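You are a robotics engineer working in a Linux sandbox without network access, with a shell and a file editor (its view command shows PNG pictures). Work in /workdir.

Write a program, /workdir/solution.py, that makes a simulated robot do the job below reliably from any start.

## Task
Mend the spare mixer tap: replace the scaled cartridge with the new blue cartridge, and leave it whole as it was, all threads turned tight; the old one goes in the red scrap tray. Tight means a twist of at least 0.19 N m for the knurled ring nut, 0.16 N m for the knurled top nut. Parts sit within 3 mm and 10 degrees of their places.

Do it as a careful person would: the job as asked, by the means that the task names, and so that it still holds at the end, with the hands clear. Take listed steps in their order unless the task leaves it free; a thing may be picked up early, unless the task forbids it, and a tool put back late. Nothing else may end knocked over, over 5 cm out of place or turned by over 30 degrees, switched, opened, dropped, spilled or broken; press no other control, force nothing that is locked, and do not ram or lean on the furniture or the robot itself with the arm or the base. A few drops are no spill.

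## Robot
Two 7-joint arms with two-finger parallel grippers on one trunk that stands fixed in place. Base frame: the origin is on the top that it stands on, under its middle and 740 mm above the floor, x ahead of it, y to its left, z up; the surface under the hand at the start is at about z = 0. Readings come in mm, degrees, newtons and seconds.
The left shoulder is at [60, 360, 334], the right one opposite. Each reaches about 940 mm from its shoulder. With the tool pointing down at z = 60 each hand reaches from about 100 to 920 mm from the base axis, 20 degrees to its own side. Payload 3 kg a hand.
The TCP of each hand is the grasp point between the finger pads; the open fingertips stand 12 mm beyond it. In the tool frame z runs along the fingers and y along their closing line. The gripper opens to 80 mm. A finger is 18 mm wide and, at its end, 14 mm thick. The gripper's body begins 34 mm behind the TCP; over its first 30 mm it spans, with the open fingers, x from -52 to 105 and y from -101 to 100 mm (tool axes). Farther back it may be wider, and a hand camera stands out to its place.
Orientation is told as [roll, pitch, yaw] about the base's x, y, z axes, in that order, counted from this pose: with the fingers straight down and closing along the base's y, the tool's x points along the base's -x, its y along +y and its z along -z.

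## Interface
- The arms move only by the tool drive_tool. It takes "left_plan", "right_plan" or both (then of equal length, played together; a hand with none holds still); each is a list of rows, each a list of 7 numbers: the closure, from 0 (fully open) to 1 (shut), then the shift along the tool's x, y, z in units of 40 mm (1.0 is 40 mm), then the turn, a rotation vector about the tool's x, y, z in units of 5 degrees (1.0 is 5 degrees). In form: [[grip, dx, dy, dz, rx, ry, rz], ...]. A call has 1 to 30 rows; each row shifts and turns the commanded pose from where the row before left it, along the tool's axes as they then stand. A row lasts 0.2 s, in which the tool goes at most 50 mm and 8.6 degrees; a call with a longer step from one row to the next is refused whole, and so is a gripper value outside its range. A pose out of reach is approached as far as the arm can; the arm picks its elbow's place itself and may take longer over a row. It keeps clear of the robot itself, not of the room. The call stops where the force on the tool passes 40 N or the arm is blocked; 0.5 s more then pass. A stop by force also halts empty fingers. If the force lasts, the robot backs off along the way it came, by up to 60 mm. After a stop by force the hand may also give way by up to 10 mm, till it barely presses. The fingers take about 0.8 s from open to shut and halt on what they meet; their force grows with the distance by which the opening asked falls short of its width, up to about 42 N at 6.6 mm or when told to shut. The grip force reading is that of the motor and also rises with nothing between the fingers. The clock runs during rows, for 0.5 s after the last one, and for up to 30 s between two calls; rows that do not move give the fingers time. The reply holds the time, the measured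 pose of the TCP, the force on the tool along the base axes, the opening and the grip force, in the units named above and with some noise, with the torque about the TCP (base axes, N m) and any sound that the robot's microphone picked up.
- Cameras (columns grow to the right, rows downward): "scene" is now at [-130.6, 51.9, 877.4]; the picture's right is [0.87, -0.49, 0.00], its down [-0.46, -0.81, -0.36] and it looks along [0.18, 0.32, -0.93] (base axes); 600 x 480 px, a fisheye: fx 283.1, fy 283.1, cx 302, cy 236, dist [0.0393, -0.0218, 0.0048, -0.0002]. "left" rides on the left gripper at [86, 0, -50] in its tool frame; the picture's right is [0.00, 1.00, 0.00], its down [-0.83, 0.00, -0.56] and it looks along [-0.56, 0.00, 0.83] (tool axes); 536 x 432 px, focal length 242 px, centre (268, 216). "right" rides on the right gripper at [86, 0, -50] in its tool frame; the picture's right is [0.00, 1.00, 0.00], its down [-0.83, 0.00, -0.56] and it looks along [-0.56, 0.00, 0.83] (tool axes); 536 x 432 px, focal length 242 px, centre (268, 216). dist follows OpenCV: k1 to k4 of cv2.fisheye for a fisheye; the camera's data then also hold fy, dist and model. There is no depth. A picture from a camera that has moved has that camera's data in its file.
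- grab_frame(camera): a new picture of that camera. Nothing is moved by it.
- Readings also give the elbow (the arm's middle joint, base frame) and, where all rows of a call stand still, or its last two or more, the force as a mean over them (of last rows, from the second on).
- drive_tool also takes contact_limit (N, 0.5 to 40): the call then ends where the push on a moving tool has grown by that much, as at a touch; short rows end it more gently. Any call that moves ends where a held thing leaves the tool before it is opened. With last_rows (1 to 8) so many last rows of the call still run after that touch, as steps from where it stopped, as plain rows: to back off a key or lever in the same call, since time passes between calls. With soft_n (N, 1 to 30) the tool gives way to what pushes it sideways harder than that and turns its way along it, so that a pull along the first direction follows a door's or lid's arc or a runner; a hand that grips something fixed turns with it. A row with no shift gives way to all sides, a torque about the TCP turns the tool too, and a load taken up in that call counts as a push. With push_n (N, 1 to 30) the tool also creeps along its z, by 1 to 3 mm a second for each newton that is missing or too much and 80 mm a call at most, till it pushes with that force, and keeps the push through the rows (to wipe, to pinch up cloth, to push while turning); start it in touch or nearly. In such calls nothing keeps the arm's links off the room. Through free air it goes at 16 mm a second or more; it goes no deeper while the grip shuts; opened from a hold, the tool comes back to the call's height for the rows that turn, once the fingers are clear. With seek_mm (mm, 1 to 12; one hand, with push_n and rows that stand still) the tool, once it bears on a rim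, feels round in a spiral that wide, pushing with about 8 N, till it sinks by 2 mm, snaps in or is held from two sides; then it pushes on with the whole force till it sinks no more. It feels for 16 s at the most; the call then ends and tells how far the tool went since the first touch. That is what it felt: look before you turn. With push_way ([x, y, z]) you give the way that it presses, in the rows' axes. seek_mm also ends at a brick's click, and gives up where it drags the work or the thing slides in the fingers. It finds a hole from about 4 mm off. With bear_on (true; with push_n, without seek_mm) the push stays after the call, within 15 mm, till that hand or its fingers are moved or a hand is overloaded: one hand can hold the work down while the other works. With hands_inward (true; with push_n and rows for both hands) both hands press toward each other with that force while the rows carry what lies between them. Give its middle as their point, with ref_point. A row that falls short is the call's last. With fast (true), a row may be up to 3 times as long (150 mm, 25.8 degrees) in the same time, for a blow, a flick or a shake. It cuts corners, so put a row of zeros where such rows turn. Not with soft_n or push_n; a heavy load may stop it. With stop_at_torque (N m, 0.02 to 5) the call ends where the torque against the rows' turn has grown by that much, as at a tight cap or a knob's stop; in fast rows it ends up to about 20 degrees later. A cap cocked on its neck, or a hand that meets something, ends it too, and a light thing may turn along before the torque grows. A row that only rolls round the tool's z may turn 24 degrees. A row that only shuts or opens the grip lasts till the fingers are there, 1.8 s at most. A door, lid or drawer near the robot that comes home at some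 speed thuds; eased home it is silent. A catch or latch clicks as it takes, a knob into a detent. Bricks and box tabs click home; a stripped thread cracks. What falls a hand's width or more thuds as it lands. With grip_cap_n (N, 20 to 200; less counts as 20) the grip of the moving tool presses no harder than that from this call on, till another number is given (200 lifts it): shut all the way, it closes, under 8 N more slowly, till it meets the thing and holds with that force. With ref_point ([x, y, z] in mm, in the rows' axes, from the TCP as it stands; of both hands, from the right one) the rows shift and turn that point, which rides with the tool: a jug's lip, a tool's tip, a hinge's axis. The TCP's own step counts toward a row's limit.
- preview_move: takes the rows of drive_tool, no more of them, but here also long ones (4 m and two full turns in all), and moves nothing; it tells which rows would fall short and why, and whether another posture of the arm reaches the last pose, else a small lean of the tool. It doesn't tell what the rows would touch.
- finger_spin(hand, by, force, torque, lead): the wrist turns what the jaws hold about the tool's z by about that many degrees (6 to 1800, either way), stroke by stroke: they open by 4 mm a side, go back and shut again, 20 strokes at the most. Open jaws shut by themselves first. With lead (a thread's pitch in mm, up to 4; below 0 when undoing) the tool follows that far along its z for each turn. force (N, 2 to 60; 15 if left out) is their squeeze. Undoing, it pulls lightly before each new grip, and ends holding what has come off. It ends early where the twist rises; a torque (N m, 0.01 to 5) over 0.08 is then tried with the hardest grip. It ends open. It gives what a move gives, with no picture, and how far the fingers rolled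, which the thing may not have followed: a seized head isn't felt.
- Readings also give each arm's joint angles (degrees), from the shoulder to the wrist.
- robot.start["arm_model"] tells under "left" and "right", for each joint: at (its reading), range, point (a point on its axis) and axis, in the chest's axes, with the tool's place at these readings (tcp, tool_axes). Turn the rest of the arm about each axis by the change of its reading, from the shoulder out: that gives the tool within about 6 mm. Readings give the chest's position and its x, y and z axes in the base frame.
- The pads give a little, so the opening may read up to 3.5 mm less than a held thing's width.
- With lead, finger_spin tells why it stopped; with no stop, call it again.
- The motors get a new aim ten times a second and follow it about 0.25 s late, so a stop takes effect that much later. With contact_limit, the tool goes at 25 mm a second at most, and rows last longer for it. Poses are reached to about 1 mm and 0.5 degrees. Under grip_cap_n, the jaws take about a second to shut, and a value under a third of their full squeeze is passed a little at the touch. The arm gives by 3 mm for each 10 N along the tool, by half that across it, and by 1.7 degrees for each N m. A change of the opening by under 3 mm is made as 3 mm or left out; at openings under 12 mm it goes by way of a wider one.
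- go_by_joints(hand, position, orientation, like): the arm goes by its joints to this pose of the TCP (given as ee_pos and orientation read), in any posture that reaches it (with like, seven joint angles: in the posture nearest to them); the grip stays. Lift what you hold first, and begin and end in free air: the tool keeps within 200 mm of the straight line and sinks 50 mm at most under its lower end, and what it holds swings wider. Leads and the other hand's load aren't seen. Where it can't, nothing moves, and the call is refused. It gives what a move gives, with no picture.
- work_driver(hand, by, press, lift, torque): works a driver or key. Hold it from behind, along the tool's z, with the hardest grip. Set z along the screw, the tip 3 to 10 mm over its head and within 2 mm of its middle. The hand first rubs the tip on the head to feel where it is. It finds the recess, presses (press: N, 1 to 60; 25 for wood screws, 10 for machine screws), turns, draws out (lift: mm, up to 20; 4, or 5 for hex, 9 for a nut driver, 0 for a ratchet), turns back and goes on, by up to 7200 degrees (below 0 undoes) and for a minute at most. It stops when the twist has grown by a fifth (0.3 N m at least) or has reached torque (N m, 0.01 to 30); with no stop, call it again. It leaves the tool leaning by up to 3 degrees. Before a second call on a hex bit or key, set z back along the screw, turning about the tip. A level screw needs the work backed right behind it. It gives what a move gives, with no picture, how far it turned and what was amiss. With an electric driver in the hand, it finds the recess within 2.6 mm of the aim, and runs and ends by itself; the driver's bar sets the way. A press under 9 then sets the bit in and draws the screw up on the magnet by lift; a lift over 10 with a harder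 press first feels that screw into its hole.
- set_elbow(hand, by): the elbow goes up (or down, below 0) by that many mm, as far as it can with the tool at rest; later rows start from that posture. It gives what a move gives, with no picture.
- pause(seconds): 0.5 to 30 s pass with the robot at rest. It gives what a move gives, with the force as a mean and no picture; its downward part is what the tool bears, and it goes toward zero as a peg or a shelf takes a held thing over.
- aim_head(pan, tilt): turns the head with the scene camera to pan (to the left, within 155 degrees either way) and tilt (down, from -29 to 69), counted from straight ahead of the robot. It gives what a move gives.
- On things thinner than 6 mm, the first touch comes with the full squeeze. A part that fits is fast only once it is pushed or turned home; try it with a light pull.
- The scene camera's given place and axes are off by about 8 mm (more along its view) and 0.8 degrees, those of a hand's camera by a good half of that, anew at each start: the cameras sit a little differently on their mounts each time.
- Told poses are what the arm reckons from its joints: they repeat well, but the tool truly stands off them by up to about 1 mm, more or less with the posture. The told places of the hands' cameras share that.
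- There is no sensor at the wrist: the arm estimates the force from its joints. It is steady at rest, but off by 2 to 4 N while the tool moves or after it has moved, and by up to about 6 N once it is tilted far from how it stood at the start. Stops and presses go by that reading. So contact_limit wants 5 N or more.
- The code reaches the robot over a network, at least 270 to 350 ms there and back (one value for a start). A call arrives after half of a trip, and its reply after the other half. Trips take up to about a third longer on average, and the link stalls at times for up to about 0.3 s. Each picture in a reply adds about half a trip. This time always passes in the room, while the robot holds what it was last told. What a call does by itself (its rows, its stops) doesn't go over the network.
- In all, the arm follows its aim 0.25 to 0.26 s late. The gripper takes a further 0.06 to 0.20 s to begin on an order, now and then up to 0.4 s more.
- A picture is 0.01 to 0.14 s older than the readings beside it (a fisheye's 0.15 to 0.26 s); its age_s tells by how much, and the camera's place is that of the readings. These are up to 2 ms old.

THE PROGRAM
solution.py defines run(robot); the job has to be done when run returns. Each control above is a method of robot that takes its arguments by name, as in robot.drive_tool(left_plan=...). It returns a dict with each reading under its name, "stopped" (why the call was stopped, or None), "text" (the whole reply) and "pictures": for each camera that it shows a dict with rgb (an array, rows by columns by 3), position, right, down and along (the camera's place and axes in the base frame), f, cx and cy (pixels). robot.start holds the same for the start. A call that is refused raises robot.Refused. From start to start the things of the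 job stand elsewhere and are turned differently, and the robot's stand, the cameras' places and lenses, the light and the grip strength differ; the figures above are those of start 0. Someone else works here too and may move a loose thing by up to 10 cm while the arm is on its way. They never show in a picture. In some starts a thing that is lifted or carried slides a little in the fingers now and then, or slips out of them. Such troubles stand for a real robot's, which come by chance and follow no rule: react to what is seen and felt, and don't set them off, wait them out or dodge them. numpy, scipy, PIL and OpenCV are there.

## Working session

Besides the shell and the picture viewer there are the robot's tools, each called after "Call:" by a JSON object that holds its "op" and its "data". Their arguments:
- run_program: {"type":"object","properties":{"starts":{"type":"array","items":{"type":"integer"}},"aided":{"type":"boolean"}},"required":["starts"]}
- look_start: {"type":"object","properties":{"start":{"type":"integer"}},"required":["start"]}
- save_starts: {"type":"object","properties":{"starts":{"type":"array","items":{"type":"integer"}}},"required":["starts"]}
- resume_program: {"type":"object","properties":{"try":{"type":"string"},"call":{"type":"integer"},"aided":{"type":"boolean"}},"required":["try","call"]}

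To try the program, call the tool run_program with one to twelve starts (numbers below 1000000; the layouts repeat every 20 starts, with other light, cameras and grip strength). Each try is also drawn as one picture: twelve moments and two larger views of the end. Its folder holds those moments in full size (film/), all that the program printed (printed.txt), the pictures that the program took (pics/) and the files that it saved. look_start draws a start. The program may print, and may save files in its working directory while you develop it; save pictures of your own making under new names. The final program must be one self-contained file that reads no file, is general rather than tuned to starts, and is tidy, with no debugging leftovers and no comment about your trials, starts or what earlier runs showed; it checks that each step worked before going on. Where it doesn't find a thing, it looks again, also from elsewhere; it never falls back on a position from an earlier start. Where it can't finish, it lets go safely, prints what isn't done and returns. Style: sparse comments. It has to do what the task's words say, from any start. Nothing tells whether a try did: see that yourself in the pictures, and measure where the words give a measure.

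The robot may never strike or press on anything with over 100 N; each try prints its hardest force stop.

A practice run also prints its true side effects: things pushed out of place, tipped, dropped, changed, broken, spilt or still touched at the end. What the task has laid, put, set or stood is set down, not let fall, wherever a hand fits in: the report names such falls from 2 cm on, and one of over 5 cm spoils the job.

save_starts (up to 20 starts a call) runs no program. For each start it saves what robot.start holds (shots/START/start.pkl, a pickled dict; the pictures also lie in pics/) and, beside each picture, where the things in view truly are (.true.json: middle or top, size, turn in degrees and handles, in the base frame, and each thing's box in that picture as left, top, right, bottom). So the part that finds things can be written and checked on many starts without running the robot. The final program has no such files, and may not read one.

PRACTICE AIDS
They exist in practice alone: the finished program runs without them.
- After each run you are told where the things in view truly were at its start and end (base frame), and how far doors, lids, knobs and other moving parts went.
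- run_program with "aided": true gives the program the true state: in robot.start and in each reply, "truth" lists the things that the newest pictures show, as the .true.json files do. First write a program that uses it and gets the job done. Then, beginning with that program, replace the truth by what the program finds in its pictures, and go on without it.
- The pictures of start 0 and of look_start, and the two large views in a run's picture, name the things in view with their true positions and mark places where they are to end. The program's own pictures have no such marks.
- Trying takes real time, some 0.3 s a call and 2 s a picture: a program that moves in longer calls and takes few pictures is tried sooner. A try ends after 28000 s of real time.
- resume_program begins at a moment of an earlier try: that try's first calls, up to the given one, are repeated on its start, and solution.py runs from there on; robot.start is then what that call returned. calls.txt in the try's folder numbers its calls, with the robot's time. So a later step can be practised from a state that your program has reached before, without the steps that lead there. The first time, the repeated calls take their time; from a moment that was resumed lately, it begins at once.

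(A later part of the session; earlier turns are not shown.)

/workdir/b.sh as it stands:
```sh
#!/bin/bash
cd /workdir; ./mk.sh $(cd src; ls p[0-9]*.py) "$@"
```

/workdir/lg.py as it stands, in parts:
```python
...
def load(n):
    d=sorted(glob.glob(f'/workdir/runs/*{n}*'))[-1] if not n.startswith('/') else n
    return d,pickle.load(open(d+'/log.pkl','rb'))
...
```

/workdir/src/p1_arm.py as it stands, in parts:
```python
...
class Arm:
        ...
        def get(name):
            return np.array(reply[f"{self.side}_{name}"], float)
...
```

Call:
{"op": "run_program", "data": {"starts": [1100,1102,1107,1108,1112,1113,1114,1115,1116,1117,1118,1119], "aided": true}}

```text
start 1100: the program ran to its end; ended at 916 s after 513 calls; force stops 0; side effects: none; picture: runs/054_start1100/film.png
truly, at the start (base frame, mm): blue cartridge middle [309.0, 180.0, 36.0], turned 177.0 degrees; loose chrome lever middle [232.0, 35.0, 125.0], turned -90.0 degrees; chrome dome middle [232.0, -5.0, 103.0], turned -90.0 degrees; knurled top nut middle [232.0, -5.0, 141.0], turned -90.0 degrees; mend scrap top [88.0, 142.0, 4.0], turned 17.0 degrees; vent tube middle [412.0, -143.0, 51.0], turned 90.0 degrees; vent tube middle [412.0, -205.0, 51.0], turned 90.0 degrees; tap leaflet middle [520.0, 120.0, 133.0], turned -94.0 degrees; vent tube middle [412.0, -267.0, 51.0], turned 90.0 degrees; green baby bottle middle [307.0, -150.0, 55.0], turned -70.0 degrees; vent stand middle [412.0, -205.0, 23.0], turned -90.0 degrees; yellow baby bottle middle [307.0, -233.0, 55.0], turned -50.0 degrees
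truly, at the end (base frame, mm): loose chrome lever middle [233.0, 34.0, 125.0], turned -91.0 degrees; chrome dome middle [232.0, -5.0, 103.0], turned -90.0 degrees; knurled top nut middle [232.0, -5.0, 141.0], turned 127.0 degrees; scaled cartridge middle [102.0, 142.0, 40.0], turned 40.0 degrees; mend scrap top [88.0, 142.0, 4.0], turned 17.0 degrees; red scrap tray middle [88.0, 142.0, 13.0], turned 17.0 degrees; tap leaflet middle [520.0, 120.0, 133.0], turned -94.0 degrees; yellow hood middle [197.0, -143.0, 23.0], turned 90.0 degrees
The tap is mended.

start 1102: the program ran to its end; ended at 983 s after 545 calls; force stops 0; side effects: none; picture: runs/054_start1102/film.png
truly, at the start (base frame, mm): loose chrome lever middle [282.0, 385.0, 125.0], turned -90.0 degrees; chrome dome middle [282.0, 345.0, 103.0], turned -90.0 degrees; knurled top nut middle [282.0, 345.0, 141.0], turned -90.0 degrees; mend scrap top [282.0, 585.0, 4.0], turned -90.0 degrees; vent tube middle [462.0, 83.0, 51.0], turned 90.0 degrees; vent tube middle [462.0, 145.0, 51.0], turned 90.0 degrees; vent tube middle [462.0, 207.0, 51.0], turned 90.0 degrees; tap leaflet middle [628.0, 493.0, 133.0], turned -90.0 degrees; yellow baby bottle middle [357.0, 117.0, 55.0], turned -50.0 degrees; red scrap tray middle [282.0, 585.0, 13.0], turned -90.0 degrees; vent stand middle [462.0, 145.0, 23.0], turned -90.0 degrees; baby bottle leaflet middle [631.0, -105.0, 133.0], turned -90.0 degrees; green baby bottle middle [357.0, 200.0, 55.0], turned -70.0 degrees; bottle holder middle [357.0, -105.0, 16.0], turned -90.0 degrees; teat middle [247.0, 51.0, 19.0], turned 90.0 degrees; green hood middle [247.0, -27.0, 23.0], turned 90.0 degrees
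truly, at the end (base frame, mm): loose chrome lever middle [281.0, 384.0, 125.0], turned -90.0 degrees; chrome dome middle [282.0, 345.0, 103.0], turned -90.0 degrees; knurled top nut middle [282.0, 345.0, 141.0], turned 129.0 degrees; scaled cartridge middle [282.0, 586.0, 40.0], turned -44.0 degrees; red scrap tray middle [282.0, 585.0, 13.0], turned -90.0 degrees; coffee pot ring middle [172.0, 910.0, 6.0], turned 90.0 degrees; pan support middle [347.0, 900.0, 22.0], turned -70.0 degrees; baby bottle leaflet middle [631.0, -105.0, 133.0], turned -90.0 degrees; pink baby bottle middle [357.0, -330.0, 55.0], turned -90.0 degrees; bottle holder middle [357.0, -105.0, 16.0], turned -90.0 degrees; vent tube middle [462.0, 83.0, 51.0], turned 90.0 degrees; tap leaflet middle [628.0, 493.0, 133.0], turned -90.0 degrees
The tap is mended.

start 1107: the program ran to its end; ended at 990 s after 580 calls; force stops 0; side effects: none; picture: runs/054_start1107/film.png
truly, at the start (base frame, mm): blue cartridge middle [384.0, 281.0, 36.0], turned 162.0 degrees; loose chrome lever middle [282.0, 385.0, 125.0], turned -90.0 degrees; chrome dome middle [282.0, 345.0, 103.0], turned -90.0 degrees; knurled top nut middle [282.0, 345.0, 141.0], turned -90.0 degrees; mend scrap top [208.0, 570.0, 4.0], turned 87.0 degrees; vent tube middle [462.0, 83.0, 51.0], turned 90.0 degrees; vent tube middle [462.0, 145.0, 51.0], turned 90.0 degrees; baby bottle leaflet middle [631.0, -105.0, 133.0], turned -90.0 degrees; vent tube middle [462.0, 207.0, 51.0], turned 90.0 degrees; vent stand middle [462.0, 145.0, 23.0], turned -90.0 degrees; yellow baby bottle middle [357.0, 117.0, 55.0], turned -50.0 degrees; green baby bottle middle [357.0, 200.0, 55.0], turned -70.0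 degrees; tap leaflet middle [560.0, 505.0, 133.0], turned -81.0 degrees; bottle holder middle [357.0, -105.0, 16.0], turned -90.0 degrees; red scrap tray middle [208.0, 570.0, 13.0], turned 87.0 degrees
truly, at the end (base frame, mm): loose chrome lever middle [281.0, 384.0, 125.0], turned -91.0 degrees; chrome dome middle [282.0, 345.0, 103.0], turned -90.0 degrees; knurled top nut middle [282.0, 345.0, 141.0], turned 128.0 degrees; scaled cartridge middle [209.0, 571.0, 40.0], turned -25.0 degrees; red scrap tray middle [208.0, 570.0, 13.0], turned 87.0 degrees; coffee pot ring middle [172.0, 910.0, 6.0], turned 90.0 degrees; pan support middle [347.0, 900.0, 22.0], turned -70.0 degrees; baby bottle leaflet middle [631.0, -105.0, 133.0], turned -90.0 degrees; tap leaflet middle [560.0, 505.0, 133.0], turned -81.0 degrees; pink baby bottle middle [357.0, -330.0, 55.0], turned -90.0 degrees; bottle holder middle [357.0, -105.0, 16.0], turned -90.0 degrees; vent tube middle [462.0, 83.0, 51.0], turned 90.0 degrees
The tap is mended.

start 1108: the program ran to its end; ended at 1001 s after 566 calls; force stops 0; side effects: none; picture: runs/054_start1108/film.png
truly, at the start (base frame, mm): blue cartridge middle [103.0, 178.0, 36.0], turned -69.0 degrees; loose chrome lever middle [232.0, 85.0, 125.0], turned -90.0 degrees; chrome dome middle [232.0, 45.0, 103.0], turned -90.0 degrees; knurled top nut middle [232.0, 45.0, 141.0], turned -90.0 degrees; mend scrap top [232.0, 285.0, 4.0], turned -90.0 degrees; pan support middle [297.0, 600.0, 22.0], turned -70.0 degrees; vent tube middle [412.0, -93.0, 51.0], turned 90.0 degrees; tap leaflet middle [472.0, 177.0, 133.0], turned -103.0 degrees; vent tube middle [412.0, -155.0, 51.0], turned 90.0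 degrees; vent tube middle [412.0, -217.0, 51.0], turned 90.0 degrees; green baby bottle middle [307.0, -100.0, 55.0], turned -70.0 degrees; vent stand middle [412.0, -155.0, 23.0], turned -90.0 degrees
truly, at the end (base frame, mm): loose chrome lever middle [233.0, 84.0, 125.0], turned -91.0 degrees; chrome dome middle [232.0, 45.0, 103.0], turned -90.0 degrees; knurled top nut middle [232.0, 45.0, 141.0], turned 127.0 degrees; scaled cartridge middle [230.0, 283.0, 40.0], turned -51.0 degrees; mend scrap top [232.0, 285.0, 4.0], turned -90.0 degrees; red scrap tray middle [232.0, 285.0, 13.0], turned -90.0 degrees; tap leaflet middle [472.0, 177.0, 133.0], turned -103.0 degrees; pan support middle [297.0, 600.0, 22.0], turned -70.0 degrees; coffee pot ring middle [122.0, 610.0, 6.0], turned 90.0 degrees
The old cartridge slipped out of the fingers.
The tap is mended.

start 1112: the program ran to its end; ended at 869 s after 513 calls; force stops 0; side effects: none; picture: runs/054_start1112/film.png
truly, at the start (base frame, mm): blue cartridge middle [126.0, 199.0, 36.0], turned -144.0 degrees; loose chrome lever middle [282.0, 85.0, 125.0], turned -90.0 degrees; chrome dome middle [282.0, 45.0, 103.0], turned -90.0 degrees; knurled top nut middle [282.0, 45.0, 141.0], turned -90.0 degrees; mend scrap top [254.0, 230.0, 4.0], turned 167.0 degrees; tap leaflet middle [609.0, 141.0, 133.0], turned -93.0 degrees; vent tube middle [462.0, -93.0, 51.0], turned 90.0 degrees; vent tube middle [462.0, -155.0, 51.0], turned 90.0 degrees; pan support middle [347.0, 600.0, 22.0], turned -70.0 degrees; green baby bottle middle [357.0, -100.0, 55.0], turned -70.0 degrees; vent tube middle [462.0, -217.0, 51.0], turned 90.0 degrees; vent stand middle [462.0,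 -155.0, 23.0], turned -90.0 degrees; yellow baby bottle middle [357.0, -183.0, 55.0], turned -50.0 degrees; yellow hood middle [247.0, -93.0, 23.0], turned 90.0 degrees
truly, at the end (base frame, mm): scaled cartridge middle [254.0, 230.0, 40.0], turned -27.0 degrees; red scrap tray middle [254.0, 230.0, 13.0], turned 167.0 degrees; yellow hood middle [247.0, -93.0, 23.0], turned 90.0 degrees; coffee pot ring middle [172.0, 610.0, 6.0], turned 90.0 degrees; pan support middle [347.0, 600.0, 22.0], turned -70.0 degrees; green baby bottle middle [357.0, -100.0, 55.0], turned -70.0 degrees
The tap is mended.

start 1113: the program ran to its end; ended at 1141 s after 605 calls; force stops 0; side effects: none; picture: runs/054_start1113/film.png
truly, at the start (base frame, mm): loose chrome lever middle [282.0, 385.0, 125.0], turned -90.0 degrees; chrome dome middle [282.0, 345.0, 103.0], turned -90.0 degrees; knurled top nut middle [282.0, 345.0, 141.0], turned -90.0 degrees; mend scrap top [282.0, 585.0, 4.0], turned -90.0 degrees; vent tube middle [462.0, 83.0, 51.0], turned 90.0 degrees; vent tube middle [462.0, 145.0, 51.0], turned 90.0 degrees; baby bottle leaflet middle [631.0, -105.0, 133.0], turned -90.0 degrees; vent tube middle [462.0, 207.0, 51.0], turned 90.0 degrees; tap leaflet middle [512.0, 494.0, 133.0], turned -75.0 degrees; yellow baby bottle middle [357.0, 117.0, 55.0], turned -50.0 degrees; vent stand middle [462.0, 145.0, 23.0], turned -90.0 degrees; green baby bottle middle [357.0, 200.0, 55.0], turned -70.0 degrees; bottle holder middle [357.0, -105.0, 16.0], turned -90.0 degrees; green hood middle [247.0, -27.0, 23.0], turned 90.0 degrees; teat middle [247.0, 51.0, 19.0], turned 90.0 degrees; red scrap tray middle [282.0, 585.0, 13.0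], turned -90.0 degrees
truly, at the end (base frame, mm): loose chrome lever middle [280.0, 384.0, 125.0], turned -89.0 degrees; chrome dome middle [282.0, 345.0, 103.0], turned -87.0 degrees; knurled top nut middle [282.0, 345.0, 141.0], turned 124.0 degrees; scaled cartridge middle [268.0, 586.0, 40.0], turned 22.0 degrees; mend scrap top [282.0, 585.0, 4.0], turned -90.0 degrees; red scrap tray middle [282.0, 585.0, 13.0], turned -90.0 degrees; coffee pot ring middle [172.0, 910.0, 6.0], turned 90.0 degrees; pan support middle [347.0, 900.0, 22.0], turned -70.0 degrees; baby bottle leaflet middle [631.0, -105.0, 133.0], turned -90.0 degrees; tap leaflet middle [512.0, 494.0, 133.0], turned -75.0 degrees; pink baby bottle middle [357.0, -330.0, 55.0], turned -90.0 degrees; bottle holder middle [357.0, -105.0, 16.0], turned -90.0 degrees; vent tube middle [462.0, 83.0, 51.0], turned 90.0 degrees
The lever slipped out of the fingers.
The tap is mended.

start 1114: the program ran to its end; ended at 1286 s after 804 calls; force stops 0; side effects: none; picture: runs/054_start1114/film.png
truly, at the start (base frame, mm): blue cartridge middle [178.0, 169.0, 36.0], turned -108.0 degrees; loose chrome lever middle [282.0, 85.0, 125.0], turned -90.0 degrees; chrome dome middle [282.0, 45.0, 103.0], turned -90.0 degrees; knurled top nut middle [282.0, 45.0, 141.0], turned -90.0 degrees; mend scrap top [282.0, 285.0, 4.0], turned -90.0 degrees; vent tube middle [462.0, -93.0, 51.0], turned 90.0 degrees; vent tube middle [462.0, -155.0, 51.0], turned 90.0 degrees; pan support middle [347.0, 600.0, 22.0], turned -70.0 degrees; vent tube middle [462.0, -217.0, 51.0], turned 90.0 degrees; tap leaflet middle [559.0, 195.0, 133.0], turned -106.0 degrees; vent stand middle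 [462.0, -155.0, 23.0], turned -90.0 degrees; green baby bottle middle [357.0, -100.0, 55.0], turned -70.0 degrees; yellow baby bottle middle [357.0, -183.0, 55.0], turned -50.0 degrees; red scrap tray middle [282.0, 285.0, 13.0], turned -90.0 degrees
truly, at the end (base frame, mm): loose chrome lever middle [282.0, 84.0, 125.0], turned -91.0 degrees; chrome dome middle [282.0, 45.0, 103.0], turned -90.0 degrees; knurled top nut middle [282.0, 45.0, 141.0], turned 113.0 degrees; scaled cartridge middle [283.0, 287.0, 40.0], turned 98.0 degrees; mend scrap top [282.0, 285.0, 4.0], turned -90.0 degrees; red scrap tray middle [282.0, 285.0, 13.0], turned -90.0 degrees; tap leaflet middle [559.0, 195.0, 133.0], turned -106.0 degrees; pan support middle [347.0, 600.0, 22.0], turned -70.0 degrees; vent tube middle [462.0, -93.0, 51.0], turned 90.0 degrees; green baby bottle middle [357.0, -100.0, 55.0], turned -70.0 degrees; yellow hood middle [247.0, -93.0, 23.0], turned 90.0 degrees
The old cartridge slipped out of the fingers.
The lever slipped out of the fingers.
The tap is mended.

start 1115: the program ran to its end; ended at 898 s after 515 calls; force stops 0; side effects: none; picture: runs/054_start1115/film.png
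truly, at the start (base frame, mm): blue cartridge middle [332.0, 225.0, 36.0], turned -28.0 degrees; loose chrome lever middle [282.0, 135.0, 125.0], turned -90.0 degrees; chrome dome middle [282.0, 95.0, 103.0], turned -90.0 degrees; knurled top nut middle [282.0, 95.0, 141.0], turned -90.0 degrees; mend scrap top [282.0, 335.0, 4.0], turned -90.0 degrees; tap leaflet middle [612.0, 122.0, 133.0], turned -90.0 degrees; vent tube middle [462.0, -43.0, 51.0], turned 90.0 degrees; vent tube middle [462.0, -105.0, 51.0], turned 90.0 degrees; green baby bottle middle [357.0, -50.0, 55.0], turned -70.0 degrees; vent tube middle [462.0, -167.0, 51.0], turned 90.0 degrees; vent stand middle [462.0, -105.0, 23.0], turned -90.0 degrees; red scrap tray middle [282.0, 335.0, 13.0], turned -90.0 degrees; yellow baby bottle middle [357.0, -133.0, 55.0], turned -50.0 degrees
truly, at the end (base frame, mm): loose chrome lever middle [282.0, 134.0, 125.0], turned -90.0 degrees; chrome dome middle [282.0, 95.0, 103.0], turned -90.0 degrees; knurled top nut middle [282.0, 95.0, 141.0], turned 130.0 degrees; scaled cartridge middle [279.0, 335.0, 40.0], turned -91.0 degrees; mend scrap top [282.0, 335.0, 4.0], turned -90.0 degrees; red scrap tray middle [282.0, 335.0, 13.0], turned -90.0 degrees; pan support middle [347.0, 650.0, 22.0], turned -70.0 degrees; tap leaflet middle [612.0, 122.0, 133.0], turned -90.0 degrees; coffee pot ring middle [172.0, 660.0, 6.0], turned 90.0 degrees
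The tap is mended.

start 1116: the program ran to its end; ended at 970 s after 543 calls; force stops 0; side effects: none; picture: runs/054_start1116/film.png
truly, at the start (base frame, mm): blue cartridge middle [380.0, -20.0, 36.0], turned -36.0 degrees; loose chrome lever middle [282.0, 85.0, 125.0], turned -90.0 degrees; chrome dome middle [282.0, 45.0, 103.0], turned -90.0 degrees; knurled top nut middle [282.0, 45.0, 141.0], turned -90.0 degrees; mend scrap top [151.0, 208.0, 4.0], turned 8.0 degrees; vent tube middle [462.0, -155.0, 51.0], turned 90.0 degrees; vent tube middle [462.0, -217.0, 51.0], turned 90.0 degrees; vent tube middle [462.0, -93.0, 51.0], turned 90.0 degrees; baby bottle leaflet middle [631.0, -405.0, 133.0], turned -90.0 degrees; vent stand middle [462.0, -155.0, 23.0], turned -90.0 degrees; tap leaflet middle [534.0, 196.0, 133.0], turned -90.0 degrees; pan support middle [347.0, 600.0, 22.0], turned -70.0 degrees; yellow baby bottle middle [357.0, -183.0, 55.0], turned -50.0 degrees; green baby bottle middle [357.0, -100.0, 55.0], turned -70.0 degrees
truly, at the end (base frame, mm): loose chrome lever middle [283.0, 84.0, 125.0], turned -91.0 degrees; chrome dome middle [282.0, 45.0, 103.0], turned -90.0 degrees; knurled top nut middle [282.0, 45.0, 141.0], turned 129.0 degrees; scaled cartridge middle [152.0, 204.0, 40.0], turned -29.0 degrees; red scrap tray middle [151.0, 208.0, 13.0], turned 8.0 degrees; yellow hood middle [247.0, -93.0, 23.0], turned 90.0 degrees; green baby bottle middle [357.0, -100.0, 55.0], turned -70.0 degrees; pink collar middle [247.0, -171.0, 10.0], turned 90.0 degrees; yellow baby bottle middle [357.0, -183.0, 55.0], turned -50.0 degrees; vent tube middle [462.0, -93.0, 51.0], turned 90.0 degrees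; tap leaflet middle [534.0, 196.0, 133.0], turned -90.0 degrees
The tap is mended.

start 1117: the program ran to its end; ended at 1043 s after 611 calls; force stops 0; side effects: none; picture: runs/054_start1117/film.png
truly, at the start (base frame, mm): blue cartridge middle [162.0, 236.0, 36.0], turned -117.0 degrees; loose chrome lever middle [282.0, 85.0, 125.0], turned -90.0 degrees; chrome dome middle [282.0, 45.0, 103.0], turned -90.0 degrees; knurled top nut middle [282.0, 45.0, 141.0], turned -90.0 degrees; mend scrap top [282.0, 285.0, 4.0], turned -90.0 degrees; vent tube middle [462.0, -93.0, 51.0], turned 90.0 degrees; tap leaflet middle [532.0, 188.0, 133.0], turned -100.0 degrees; vent tube middle [462.0, -155.0, 51.0], turned 90.0 degrees; vent tube middle [462.0, -217.0, 51.0], turned 90.0 degrees; vent stand middle [462.0, -155.0, 23.0], turned -90.0 degrees; green baby bottle middle [357.0, -100.0, 55.0], turned -70.0 degrees; yellow baby bottle middle [357.0, -183.0, 55.0], turned -50.0 degrees
truly, at the end (base frame, mm): loose chrome lever middle [282.0, 84.0, 125.0], turned -90.0 degrees; chrome dome middle [282.0, 45.0, 103.0], turned -96.0 degrees; knurled top nut middle [282.0, 45.0, 141.0], turned 10.0 degrees; scaled cartridge middle [279.0, 286.0, 40.0], turned -82.0 degrees; mend scrap top [282.0, 285.0, 4.0], turned -90.0 degrees; tap leaflet middle [532.0, 188.0, 133.0], turned -100.0 degrees; red scrap tray middle [282.0, 285.0, 13.0], turned -90.0 degrees; pan support middle [347.0, 600.0, 22.0], turned -70.0 degrees; vent tube middle [462.0, -93.0, 51.0], turned 90.0 degrees; green baby bottle middle [357.0, -100.0, 55.0], turned -70.0 degrees; yellow hood middle [247.0, -93.0, 23.0], turned 90.0 degrees; coffee pot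 ring middle [172.0, 610.0, 6.0], turned 90.0 degrees
The ring nut slipped out of the fingers.
The tap is mended.

start 1118: the program ran to its end; ended at 935 s after 533 calls; force stops 0; side effects: none; picture: runs/054_start1118/film.png
truly, at the start (base frame, mm): blue cartridge middle [228.0, 262.0, 36.0], turned -125.0 degrees; loose chrome lever middle [232.0, 35.0, 125.0], turned -90.0 degrees; chrome dome middle [232.0, -5.0, 103.0], turned -90.0 degrees; knurled top nut middle [232.0, -5.0, 141.0], turned -90.0 degrees; mend scrap top [212.0, 157.0, 4.0], turned -4.0 degrees; tap leaflet middle [562.0, 29.0, 133.0], turned -88.0 degrees; vent tube middle [412.0, -143.0, 51.0], turned 90.0 degrees; vent tube middle [412.0, -205.0, 51.0], turned 90.0 degrees
truly, at the end (base frame, mm): loose chrome lever middle [233.0, 34.0, 125.0], turned -91.0 degrees; chrome dome middle [232.0, -5.0, 103.0], turned -90.0 degrees; knurled top nut middle [232.0, -5.0, 141.0], turned 130.0 degrees; scaled cartridge middle [187.0, 174.0, 40.0], turned -49.0 degrees; mend scrap top [212.0, 157.0, 4.0], turned -4.0 degrees; red scrap tray middle [212.0, 157.0, 13.0], turned -4.0 degrees; tap leaflet middle [562.0, 29.0, 133.0], turned -88.0 degrees; pan support middle [297.0, 550.0, 22.0], turned -70.0 degrees; green baby bottle middle [307.0, -150.0, 55.0], turned -70.0 degrees; coffee pot ring middle [122.0, 560.0, 6.0], turned 90.0 degrees; yellow hood middle [197.0, -143.0, 23.0], turned 90.0 degrees; vent tube middle [412.0, -143.0, 51.0], turned 90.0 degrees
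The tap is mended.

start 1119: the program ran to its end; ended at 847 s after 495 calls; force stops 0; side effects: none; picture: runs/054_start1119/film.png
truly, at the start (base frame, mm): blue cartridge middle [126.0, 201.0, 36.0], turned 10.0 degrees; loose chrome lever middle [282.0, 85.0, 125.0], turned -90.0 degrees; chrome dome middle [282.0, 45.0, 103.0], turned -90.0 degrees; knurled top nut middle [282.0, 45.0, 141.0], turned -90.0 degrees; mend scrap top [282.0, 285.0, 4.0], turned -90.0 degrees; vent tube middle [462.0, -93.0, 51.0], turned 90.0 degrees; pan support middle [347.0, 600.0, 22.0], turned -70.0 degrees; vent tube middle [462.0, -155.0, 51.0], turned 90.0 degrees; tap leaflet middle [558.0, 229.0, 133.0], turned -88.0 degrees; green baby bottle middle [357.0, -100.0, 55.0], turned -70.0 degrees; vent tube middle [462.0, -217.0, 51.0], turned 90.0 degrees; vent stand middle [462.0, -155.0, 23.0], turned -90.0 degrees; yellow baby bottle middle [357.0, -183.0, 55.0], turned -50.0 degrees; red scrap tray middle [282.0, 285.0, 13.0], turned -90.0 degrees
truly, at the end (base frame, mm): loose chrome lever middle [282.0, 84.0, 125.0], turned -91.0 degrees; chrome dome middle [282.0, 45.0, 103.0], turned -91.0 degrees; knurled top nut middle [282.0, 45.0, 141.0], turned 125.0 degrees; scaled cartridge middle [280.0, 287.0, 40.0], turned -83.0 degrees; mend scrap top [282.0, 285.0, 4.0], turned -90.0 degrees; red scrap tray middle [282.0, 285.0, 13.0], turned -90.0 degrees; tap leaflet middle [558.0, 229.0, 133.0], turned -88.0 degrees; pan support middle [347.0, 600.0, 22.0], turned -70.0 degrees; vent tube middle [462.0, -93.0, 51.0], turned 90.0 degrees; green baby bottle middle [357.0, -100.0, 55.0], turned -70.0 degrees; yellow hood middle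 [247.0, -93.0, 23.0], turned 90.0 degrees; coffee pot ring middle [172.0, 610.0, 6.0], turned 90.0 degrees
The tap is mended.
```

```bash
cd /workdir && cat > t60.py <<'E'
import lg,sys,glob,numpy as np
w=lambda a:(a+180)%360-180
for d in sorted(glob.glob('runs/05[0124]_*')):
    n=d.split('/')[1]
    _,D=lg.load(n); L=D['log']; out=[]
    for part,name in (('ring nut','knurled ring nut'),('top nut','knurled top nut')):
        def tr(e):
            return next((t for t in (e.get('reply') or {}).get('truth',[]) if t['name']==name),None)
        sc=[i for i,e in enumerate(L) if f'screw:{part}' in e['stack']]
        if not sc: out.append('-'); continue
        before=[tr(e) for e in L[:sc[0]] if e['call']=='grab_frame' and tr(e)][-1]
        after=[tr(e) for e in L[sc[-1]:] if e['call']=='grab_frame' and tr(e)]
        roll=0
        for i in sc:
            e=L[i]
            if e['call']=='drive_tool' and e['stack'][-2].startswith('screw'): roll+=sum(r[6] for r in e['kw']['right_plan'])*5
        out.append(f"{part}: roll {roll:.0f} turn {w(after[0]['yaw']-before['yaw']):.0f} z {after[0]['centre'][2]} foot {after[0]['foot_top_z']}" if after else f'{part}: unseen')
    print(n,' | '.join(out))
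E
python3 t60.py
```

```text
050_start1007 ring nut: roll 1280 turn -1 z 100.0 foot [92.0, 107.0] | top nut: roll 1640 turn -22 z 141.0 foot [133.0, 148.0]
050_start1021 ring nut: roll 1280 turn -4 z 100.0 foot [92.0, 107.0] | top nut: roll 1640 turn -23 z 141.0 foot [133.0, 148.0]
050_start1025 ring nut: roll 1280 turn -2 z 100.0 foot [92.0, 107.0] | top nut: roll 1640 turn -23 z 141.0 foot [133.0, 148.0]
050_start1026 - | -
050_start1027 ring nut: roll 1280 turn -19 z 100.0 foot [92.0, 107.0] | top nut: roll 1640 turn -24 z 141.0 foot [133.0, 148.0]
050_start1029 ring nut: roll 1280 turn -4 z 100.0 foot [92.0, 107.0] | top nut: roll 1640 turn -21 z 141.0 foot [133.0, 148.0]
050_start1031 ring nut: roll 1280 turn -2 z 100.0 foot [92.0, 107.0] | top nut: roll 1640 turn -24 z 141.0 foot [133.0, 148.0]
050_start1032 ring nut: roll 1280 turn -1 z 100.0 foot [92.0, 107.0] | top nut: roll 1640 turn -22 z 141.0 foot [133.0, 148.0]
050_start1033 ring nut: roll 1280 turn -2 z 100.0 foot [92.0, 107.0] | top nut: roll 1800 turn -25 z 141.0 foot [133.0, 148.0]
050_start1038 ring nut: roll 1280 turn 1 z 100.0 foot [92.0, 107.0] | top nut: roll 1640 turn -21 z 141.0 foot [133.0, 148.0]
050_start1040 ring nut: roll 1280 turn 0 z 100.0 foot [92.0, 107.0] | top nut: roll 1640 turn -39 z 141.0 foot [133.0, 148.0]
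050_start1042 ring nut: roll 1280 turn -2 z 100.0 foot [92.0, 107.0] | top nut: roll 1640 turn -26 z 141.0 foot [133.0, 148.0]
051_start1026 ring nut: roll 1280 turn -2 z 100.0 foot [92.0, 107.0] | top nut: roll 1640 turn -22 z 141.0 foot [133.0, 148.0]
051_start1043 ring nut: roll 1280 turn -1 z 100.0 foot [92.0, 107.0] | top nut: roll 1640 turn -22 z 141.0 foot [133.0, 148.0]
051_start1044 ring nut: roll 1280 turn -4 z 100.0 foot [92.0, 107.0] | top nut: roll 1640 turn -25 z 141.0 foot [133.0, 148.0]
051_start1045 ring nut: roll 1280 turn -3 z 100.0 foot [92.0, 107.0] | top nut: roll 1640 turn -22 z 141.0 foot [133.0, 148.0]
051_start1046 ring nut: roll 1280 turn -4 z 100.0 foot [92.0, 107.0] | top nut: roll 1640 turn -22 z 141.0 foot [133.0, 148.0]
051_start1049 ring nut: roll 1280 turn -2 z 100.0 foot [92.0, 107.0] | top nut: roll 1640 turn -23 z 141.0 foot [133.0, 148.0]
051_start1051 ring nut: roll 1280 turn -1 z 100.0 foot [92.0, 107.0] | top nut: roll 1640 turn -23 z 141.0 foot [133.0, 148.0]
051_start1052 ring nut: roll 1280 turn -3 z 100.0 foot [92.0, 107.0] | top nut: roll 1640 turn -22 z 141.0 foot [133.0, 148.0]
051_start1054 ring nut: roll 1280 turn -1 z 100.0 foot [92.0, 107.0] | top nut: roll 1640 turn -22 z 141.0 foot [133.0, 148.0]
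051_start1056 ring nut: roll 1280 turn -2 z 100.0 foot [92.0, 107.0] | top nut: roll 1640 turn -26 z 141.0 foot [133.0, 148.0]
051_start1057 ring nut: roll 1280 turn -3 z 100.0 foot [92.0, 107.0] | top nut: roll 1640 turn -23 z 141.0 foot [133.0, 148.0]
051_start1059 ring nut: roll 1280 turn -2 z 100.0 foot [92.0, 107.0] | top nut: roll 1640 turn -27 z 141.0 foot [133.0, 148.0]
052_start1060 ring nut: roll 1280 turn -1 z 100.0 foot [92.0, 107.0] | top nut: roll 1640 turn -23 z 141.0 foot [133.0, 148.0]
052_start1062 ring nut: roll 1440 turn -8 z 100.0 foot [92.0, 107.0] | -
052_start1064 ring nut: roll 1280 turn -2 z 100.0 foot [92.0, 107.0] | top nut: roll 1640 turn -22 z 141.0 foot [133.0, 148.0]
052_start1067 ring nut: roll 1280 turn -1 z 100.0 foot [92.0, 107.0] | top nut: roll 1640 turn -28 z 141.0 foot [133.0, 148.0]
052_start1068 ring nut: roll 1280 turn -1 z 100.0 foot [92.0, 107.0] | top nut: roll 2120 turn -26 z 141.0 foot [133.0, 148.0]
052_start1070 ring nut: roll 1280 turn -2 z 100.0 foot [92.0, 107.0] | top nut: roll 1640 turn -25 z 141.0 foot [133.0, 148.0]
052_start1073 ring nut: roll 1280 turn -2 z 100.0 foot [92.0, 107.0] | top nut: roll 1800 turn -28 z 141.0 foot [133.0, 148.0]
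052_start1075 ring nut: roll 1280 turn -3 z 100.0 foot [92.0, 107.0] | top nut: roll 1640 turn -24 z 141.0 foot [133.0, 148.0]
052_start1078 ring nut: roll 1280 turn -1 z 100.0 foot [92.0, 107.0] | top nut: roll 1640 turn -23 z 141.0 foot [133.0, 148.0]
052_start1082 ring nut: roll 1280 turn -1 z 100.0 foot [92.0, 107.0] | top nut: roll 1640 turn -25 z 141.0 foot [133.0, 148.0]
052_start1087 ring nut: roll 1280 turn -5 z 100.0 foot [92.0, 107.0] | top nut: roll 1640 turn -24 z 141.0 foot [133.0, 148.0]
052_start1093 ring nut: roll 1280 turn -3 z 100.0 foot [92.0, 107.0] | top nut: roll 1640 turn -26 z 141.0 foot [133.0, 148.0]
054_start1100 ring nut: roll 1280 turn -1 z 100.0 foot [92.0, 107.0] | top nut: roll 1640 turn -22 z 141.0 foot [133.0, 148.0]
054_start1102 ring nut: roll 1280 turn -1 z 100.0 foot [92.0, 107.0] | top nut: roll 1640 turn -21 z 141.0 foot [133.0, 148.0]
054_start1107 ring nut: roll 1280 turn -2 z 100.0 foot [92.0, 107.0] | top nut: roll 1640 turn -23 z 141.0 foot [133.0, 148.0]
054_start1108 ring nut: roll 1280 turn -9 z 100.0 foot [92.0, 107.0] | top nut: roll 1960 turn -26 z 141.0 foot [133.0, 148.0]
054_start1112 ring nut: roll 1280 turn -17 z 100.0 foot [92.0, 107.0] | top nut: roll 1640 turn -27 z 141.0 foot [133.0, 148.0]
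054_start1113 ring nut: roll 1280 turn -1 z 100.0 foot [92.0, 107.0] | top nut: roll 1800 turn -26 z 141.0 foot [133.0, 148.0]
054_start1114 ring nut: roll 1280 turn 1 z 100.0 foot [92.0, 107.0] | top nut: roll 1640 turn -37 z 141.0 foot [133.0, 148.0]
054_start1115 ring nut: roll 1280 turn -2 z 100.0 foot [92.0, 107.0] | top nut: roll 1640 turn -23 z 141.0 foot [133.0, 148.0]
054_start1116 ring nut: roll 1280 turn -2 z 100.0 foot [92.0, 107.0] | top nut: roll 1640 turn -22 z 141.0 foot [133.0, 148.0]
054_start1117 ring nut: roll 1280 turn 0 z 100.0 foot [92.0, 107.0] | top nut: roll 1640 turn -22 z 141.0 foot [133.0, 148.0]
054_start1118 ring nut: roll 1280 turn -3 z 100.0 foot [92.0, 107.0] | top nut: roll 1640 turn -21 z 141.0 foot [133.0, 148.0]
054_start1119 ring nut: roll 1280 turn -2 z 100.0 foot [92.0, 107.0] | top nut: roll 1640 turn -27 z 141.0 foot [133.0, 148.0]
```

```bash
cd /workdir && cat fin.sh && ./fin.sh && python3 unused.py; wc solution.py
```

```text
#!/bin/bash
cd /workdir; ./b.sh >/dev/null; sed -i -E '/^\s*note\(/d' solution.py; python3 -m py_compile solution.py && wc -l solution.py; grep -n -E "note\(|_extra" solution.py
1931 solution.py
 1931 12181 98490 solution.py
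```

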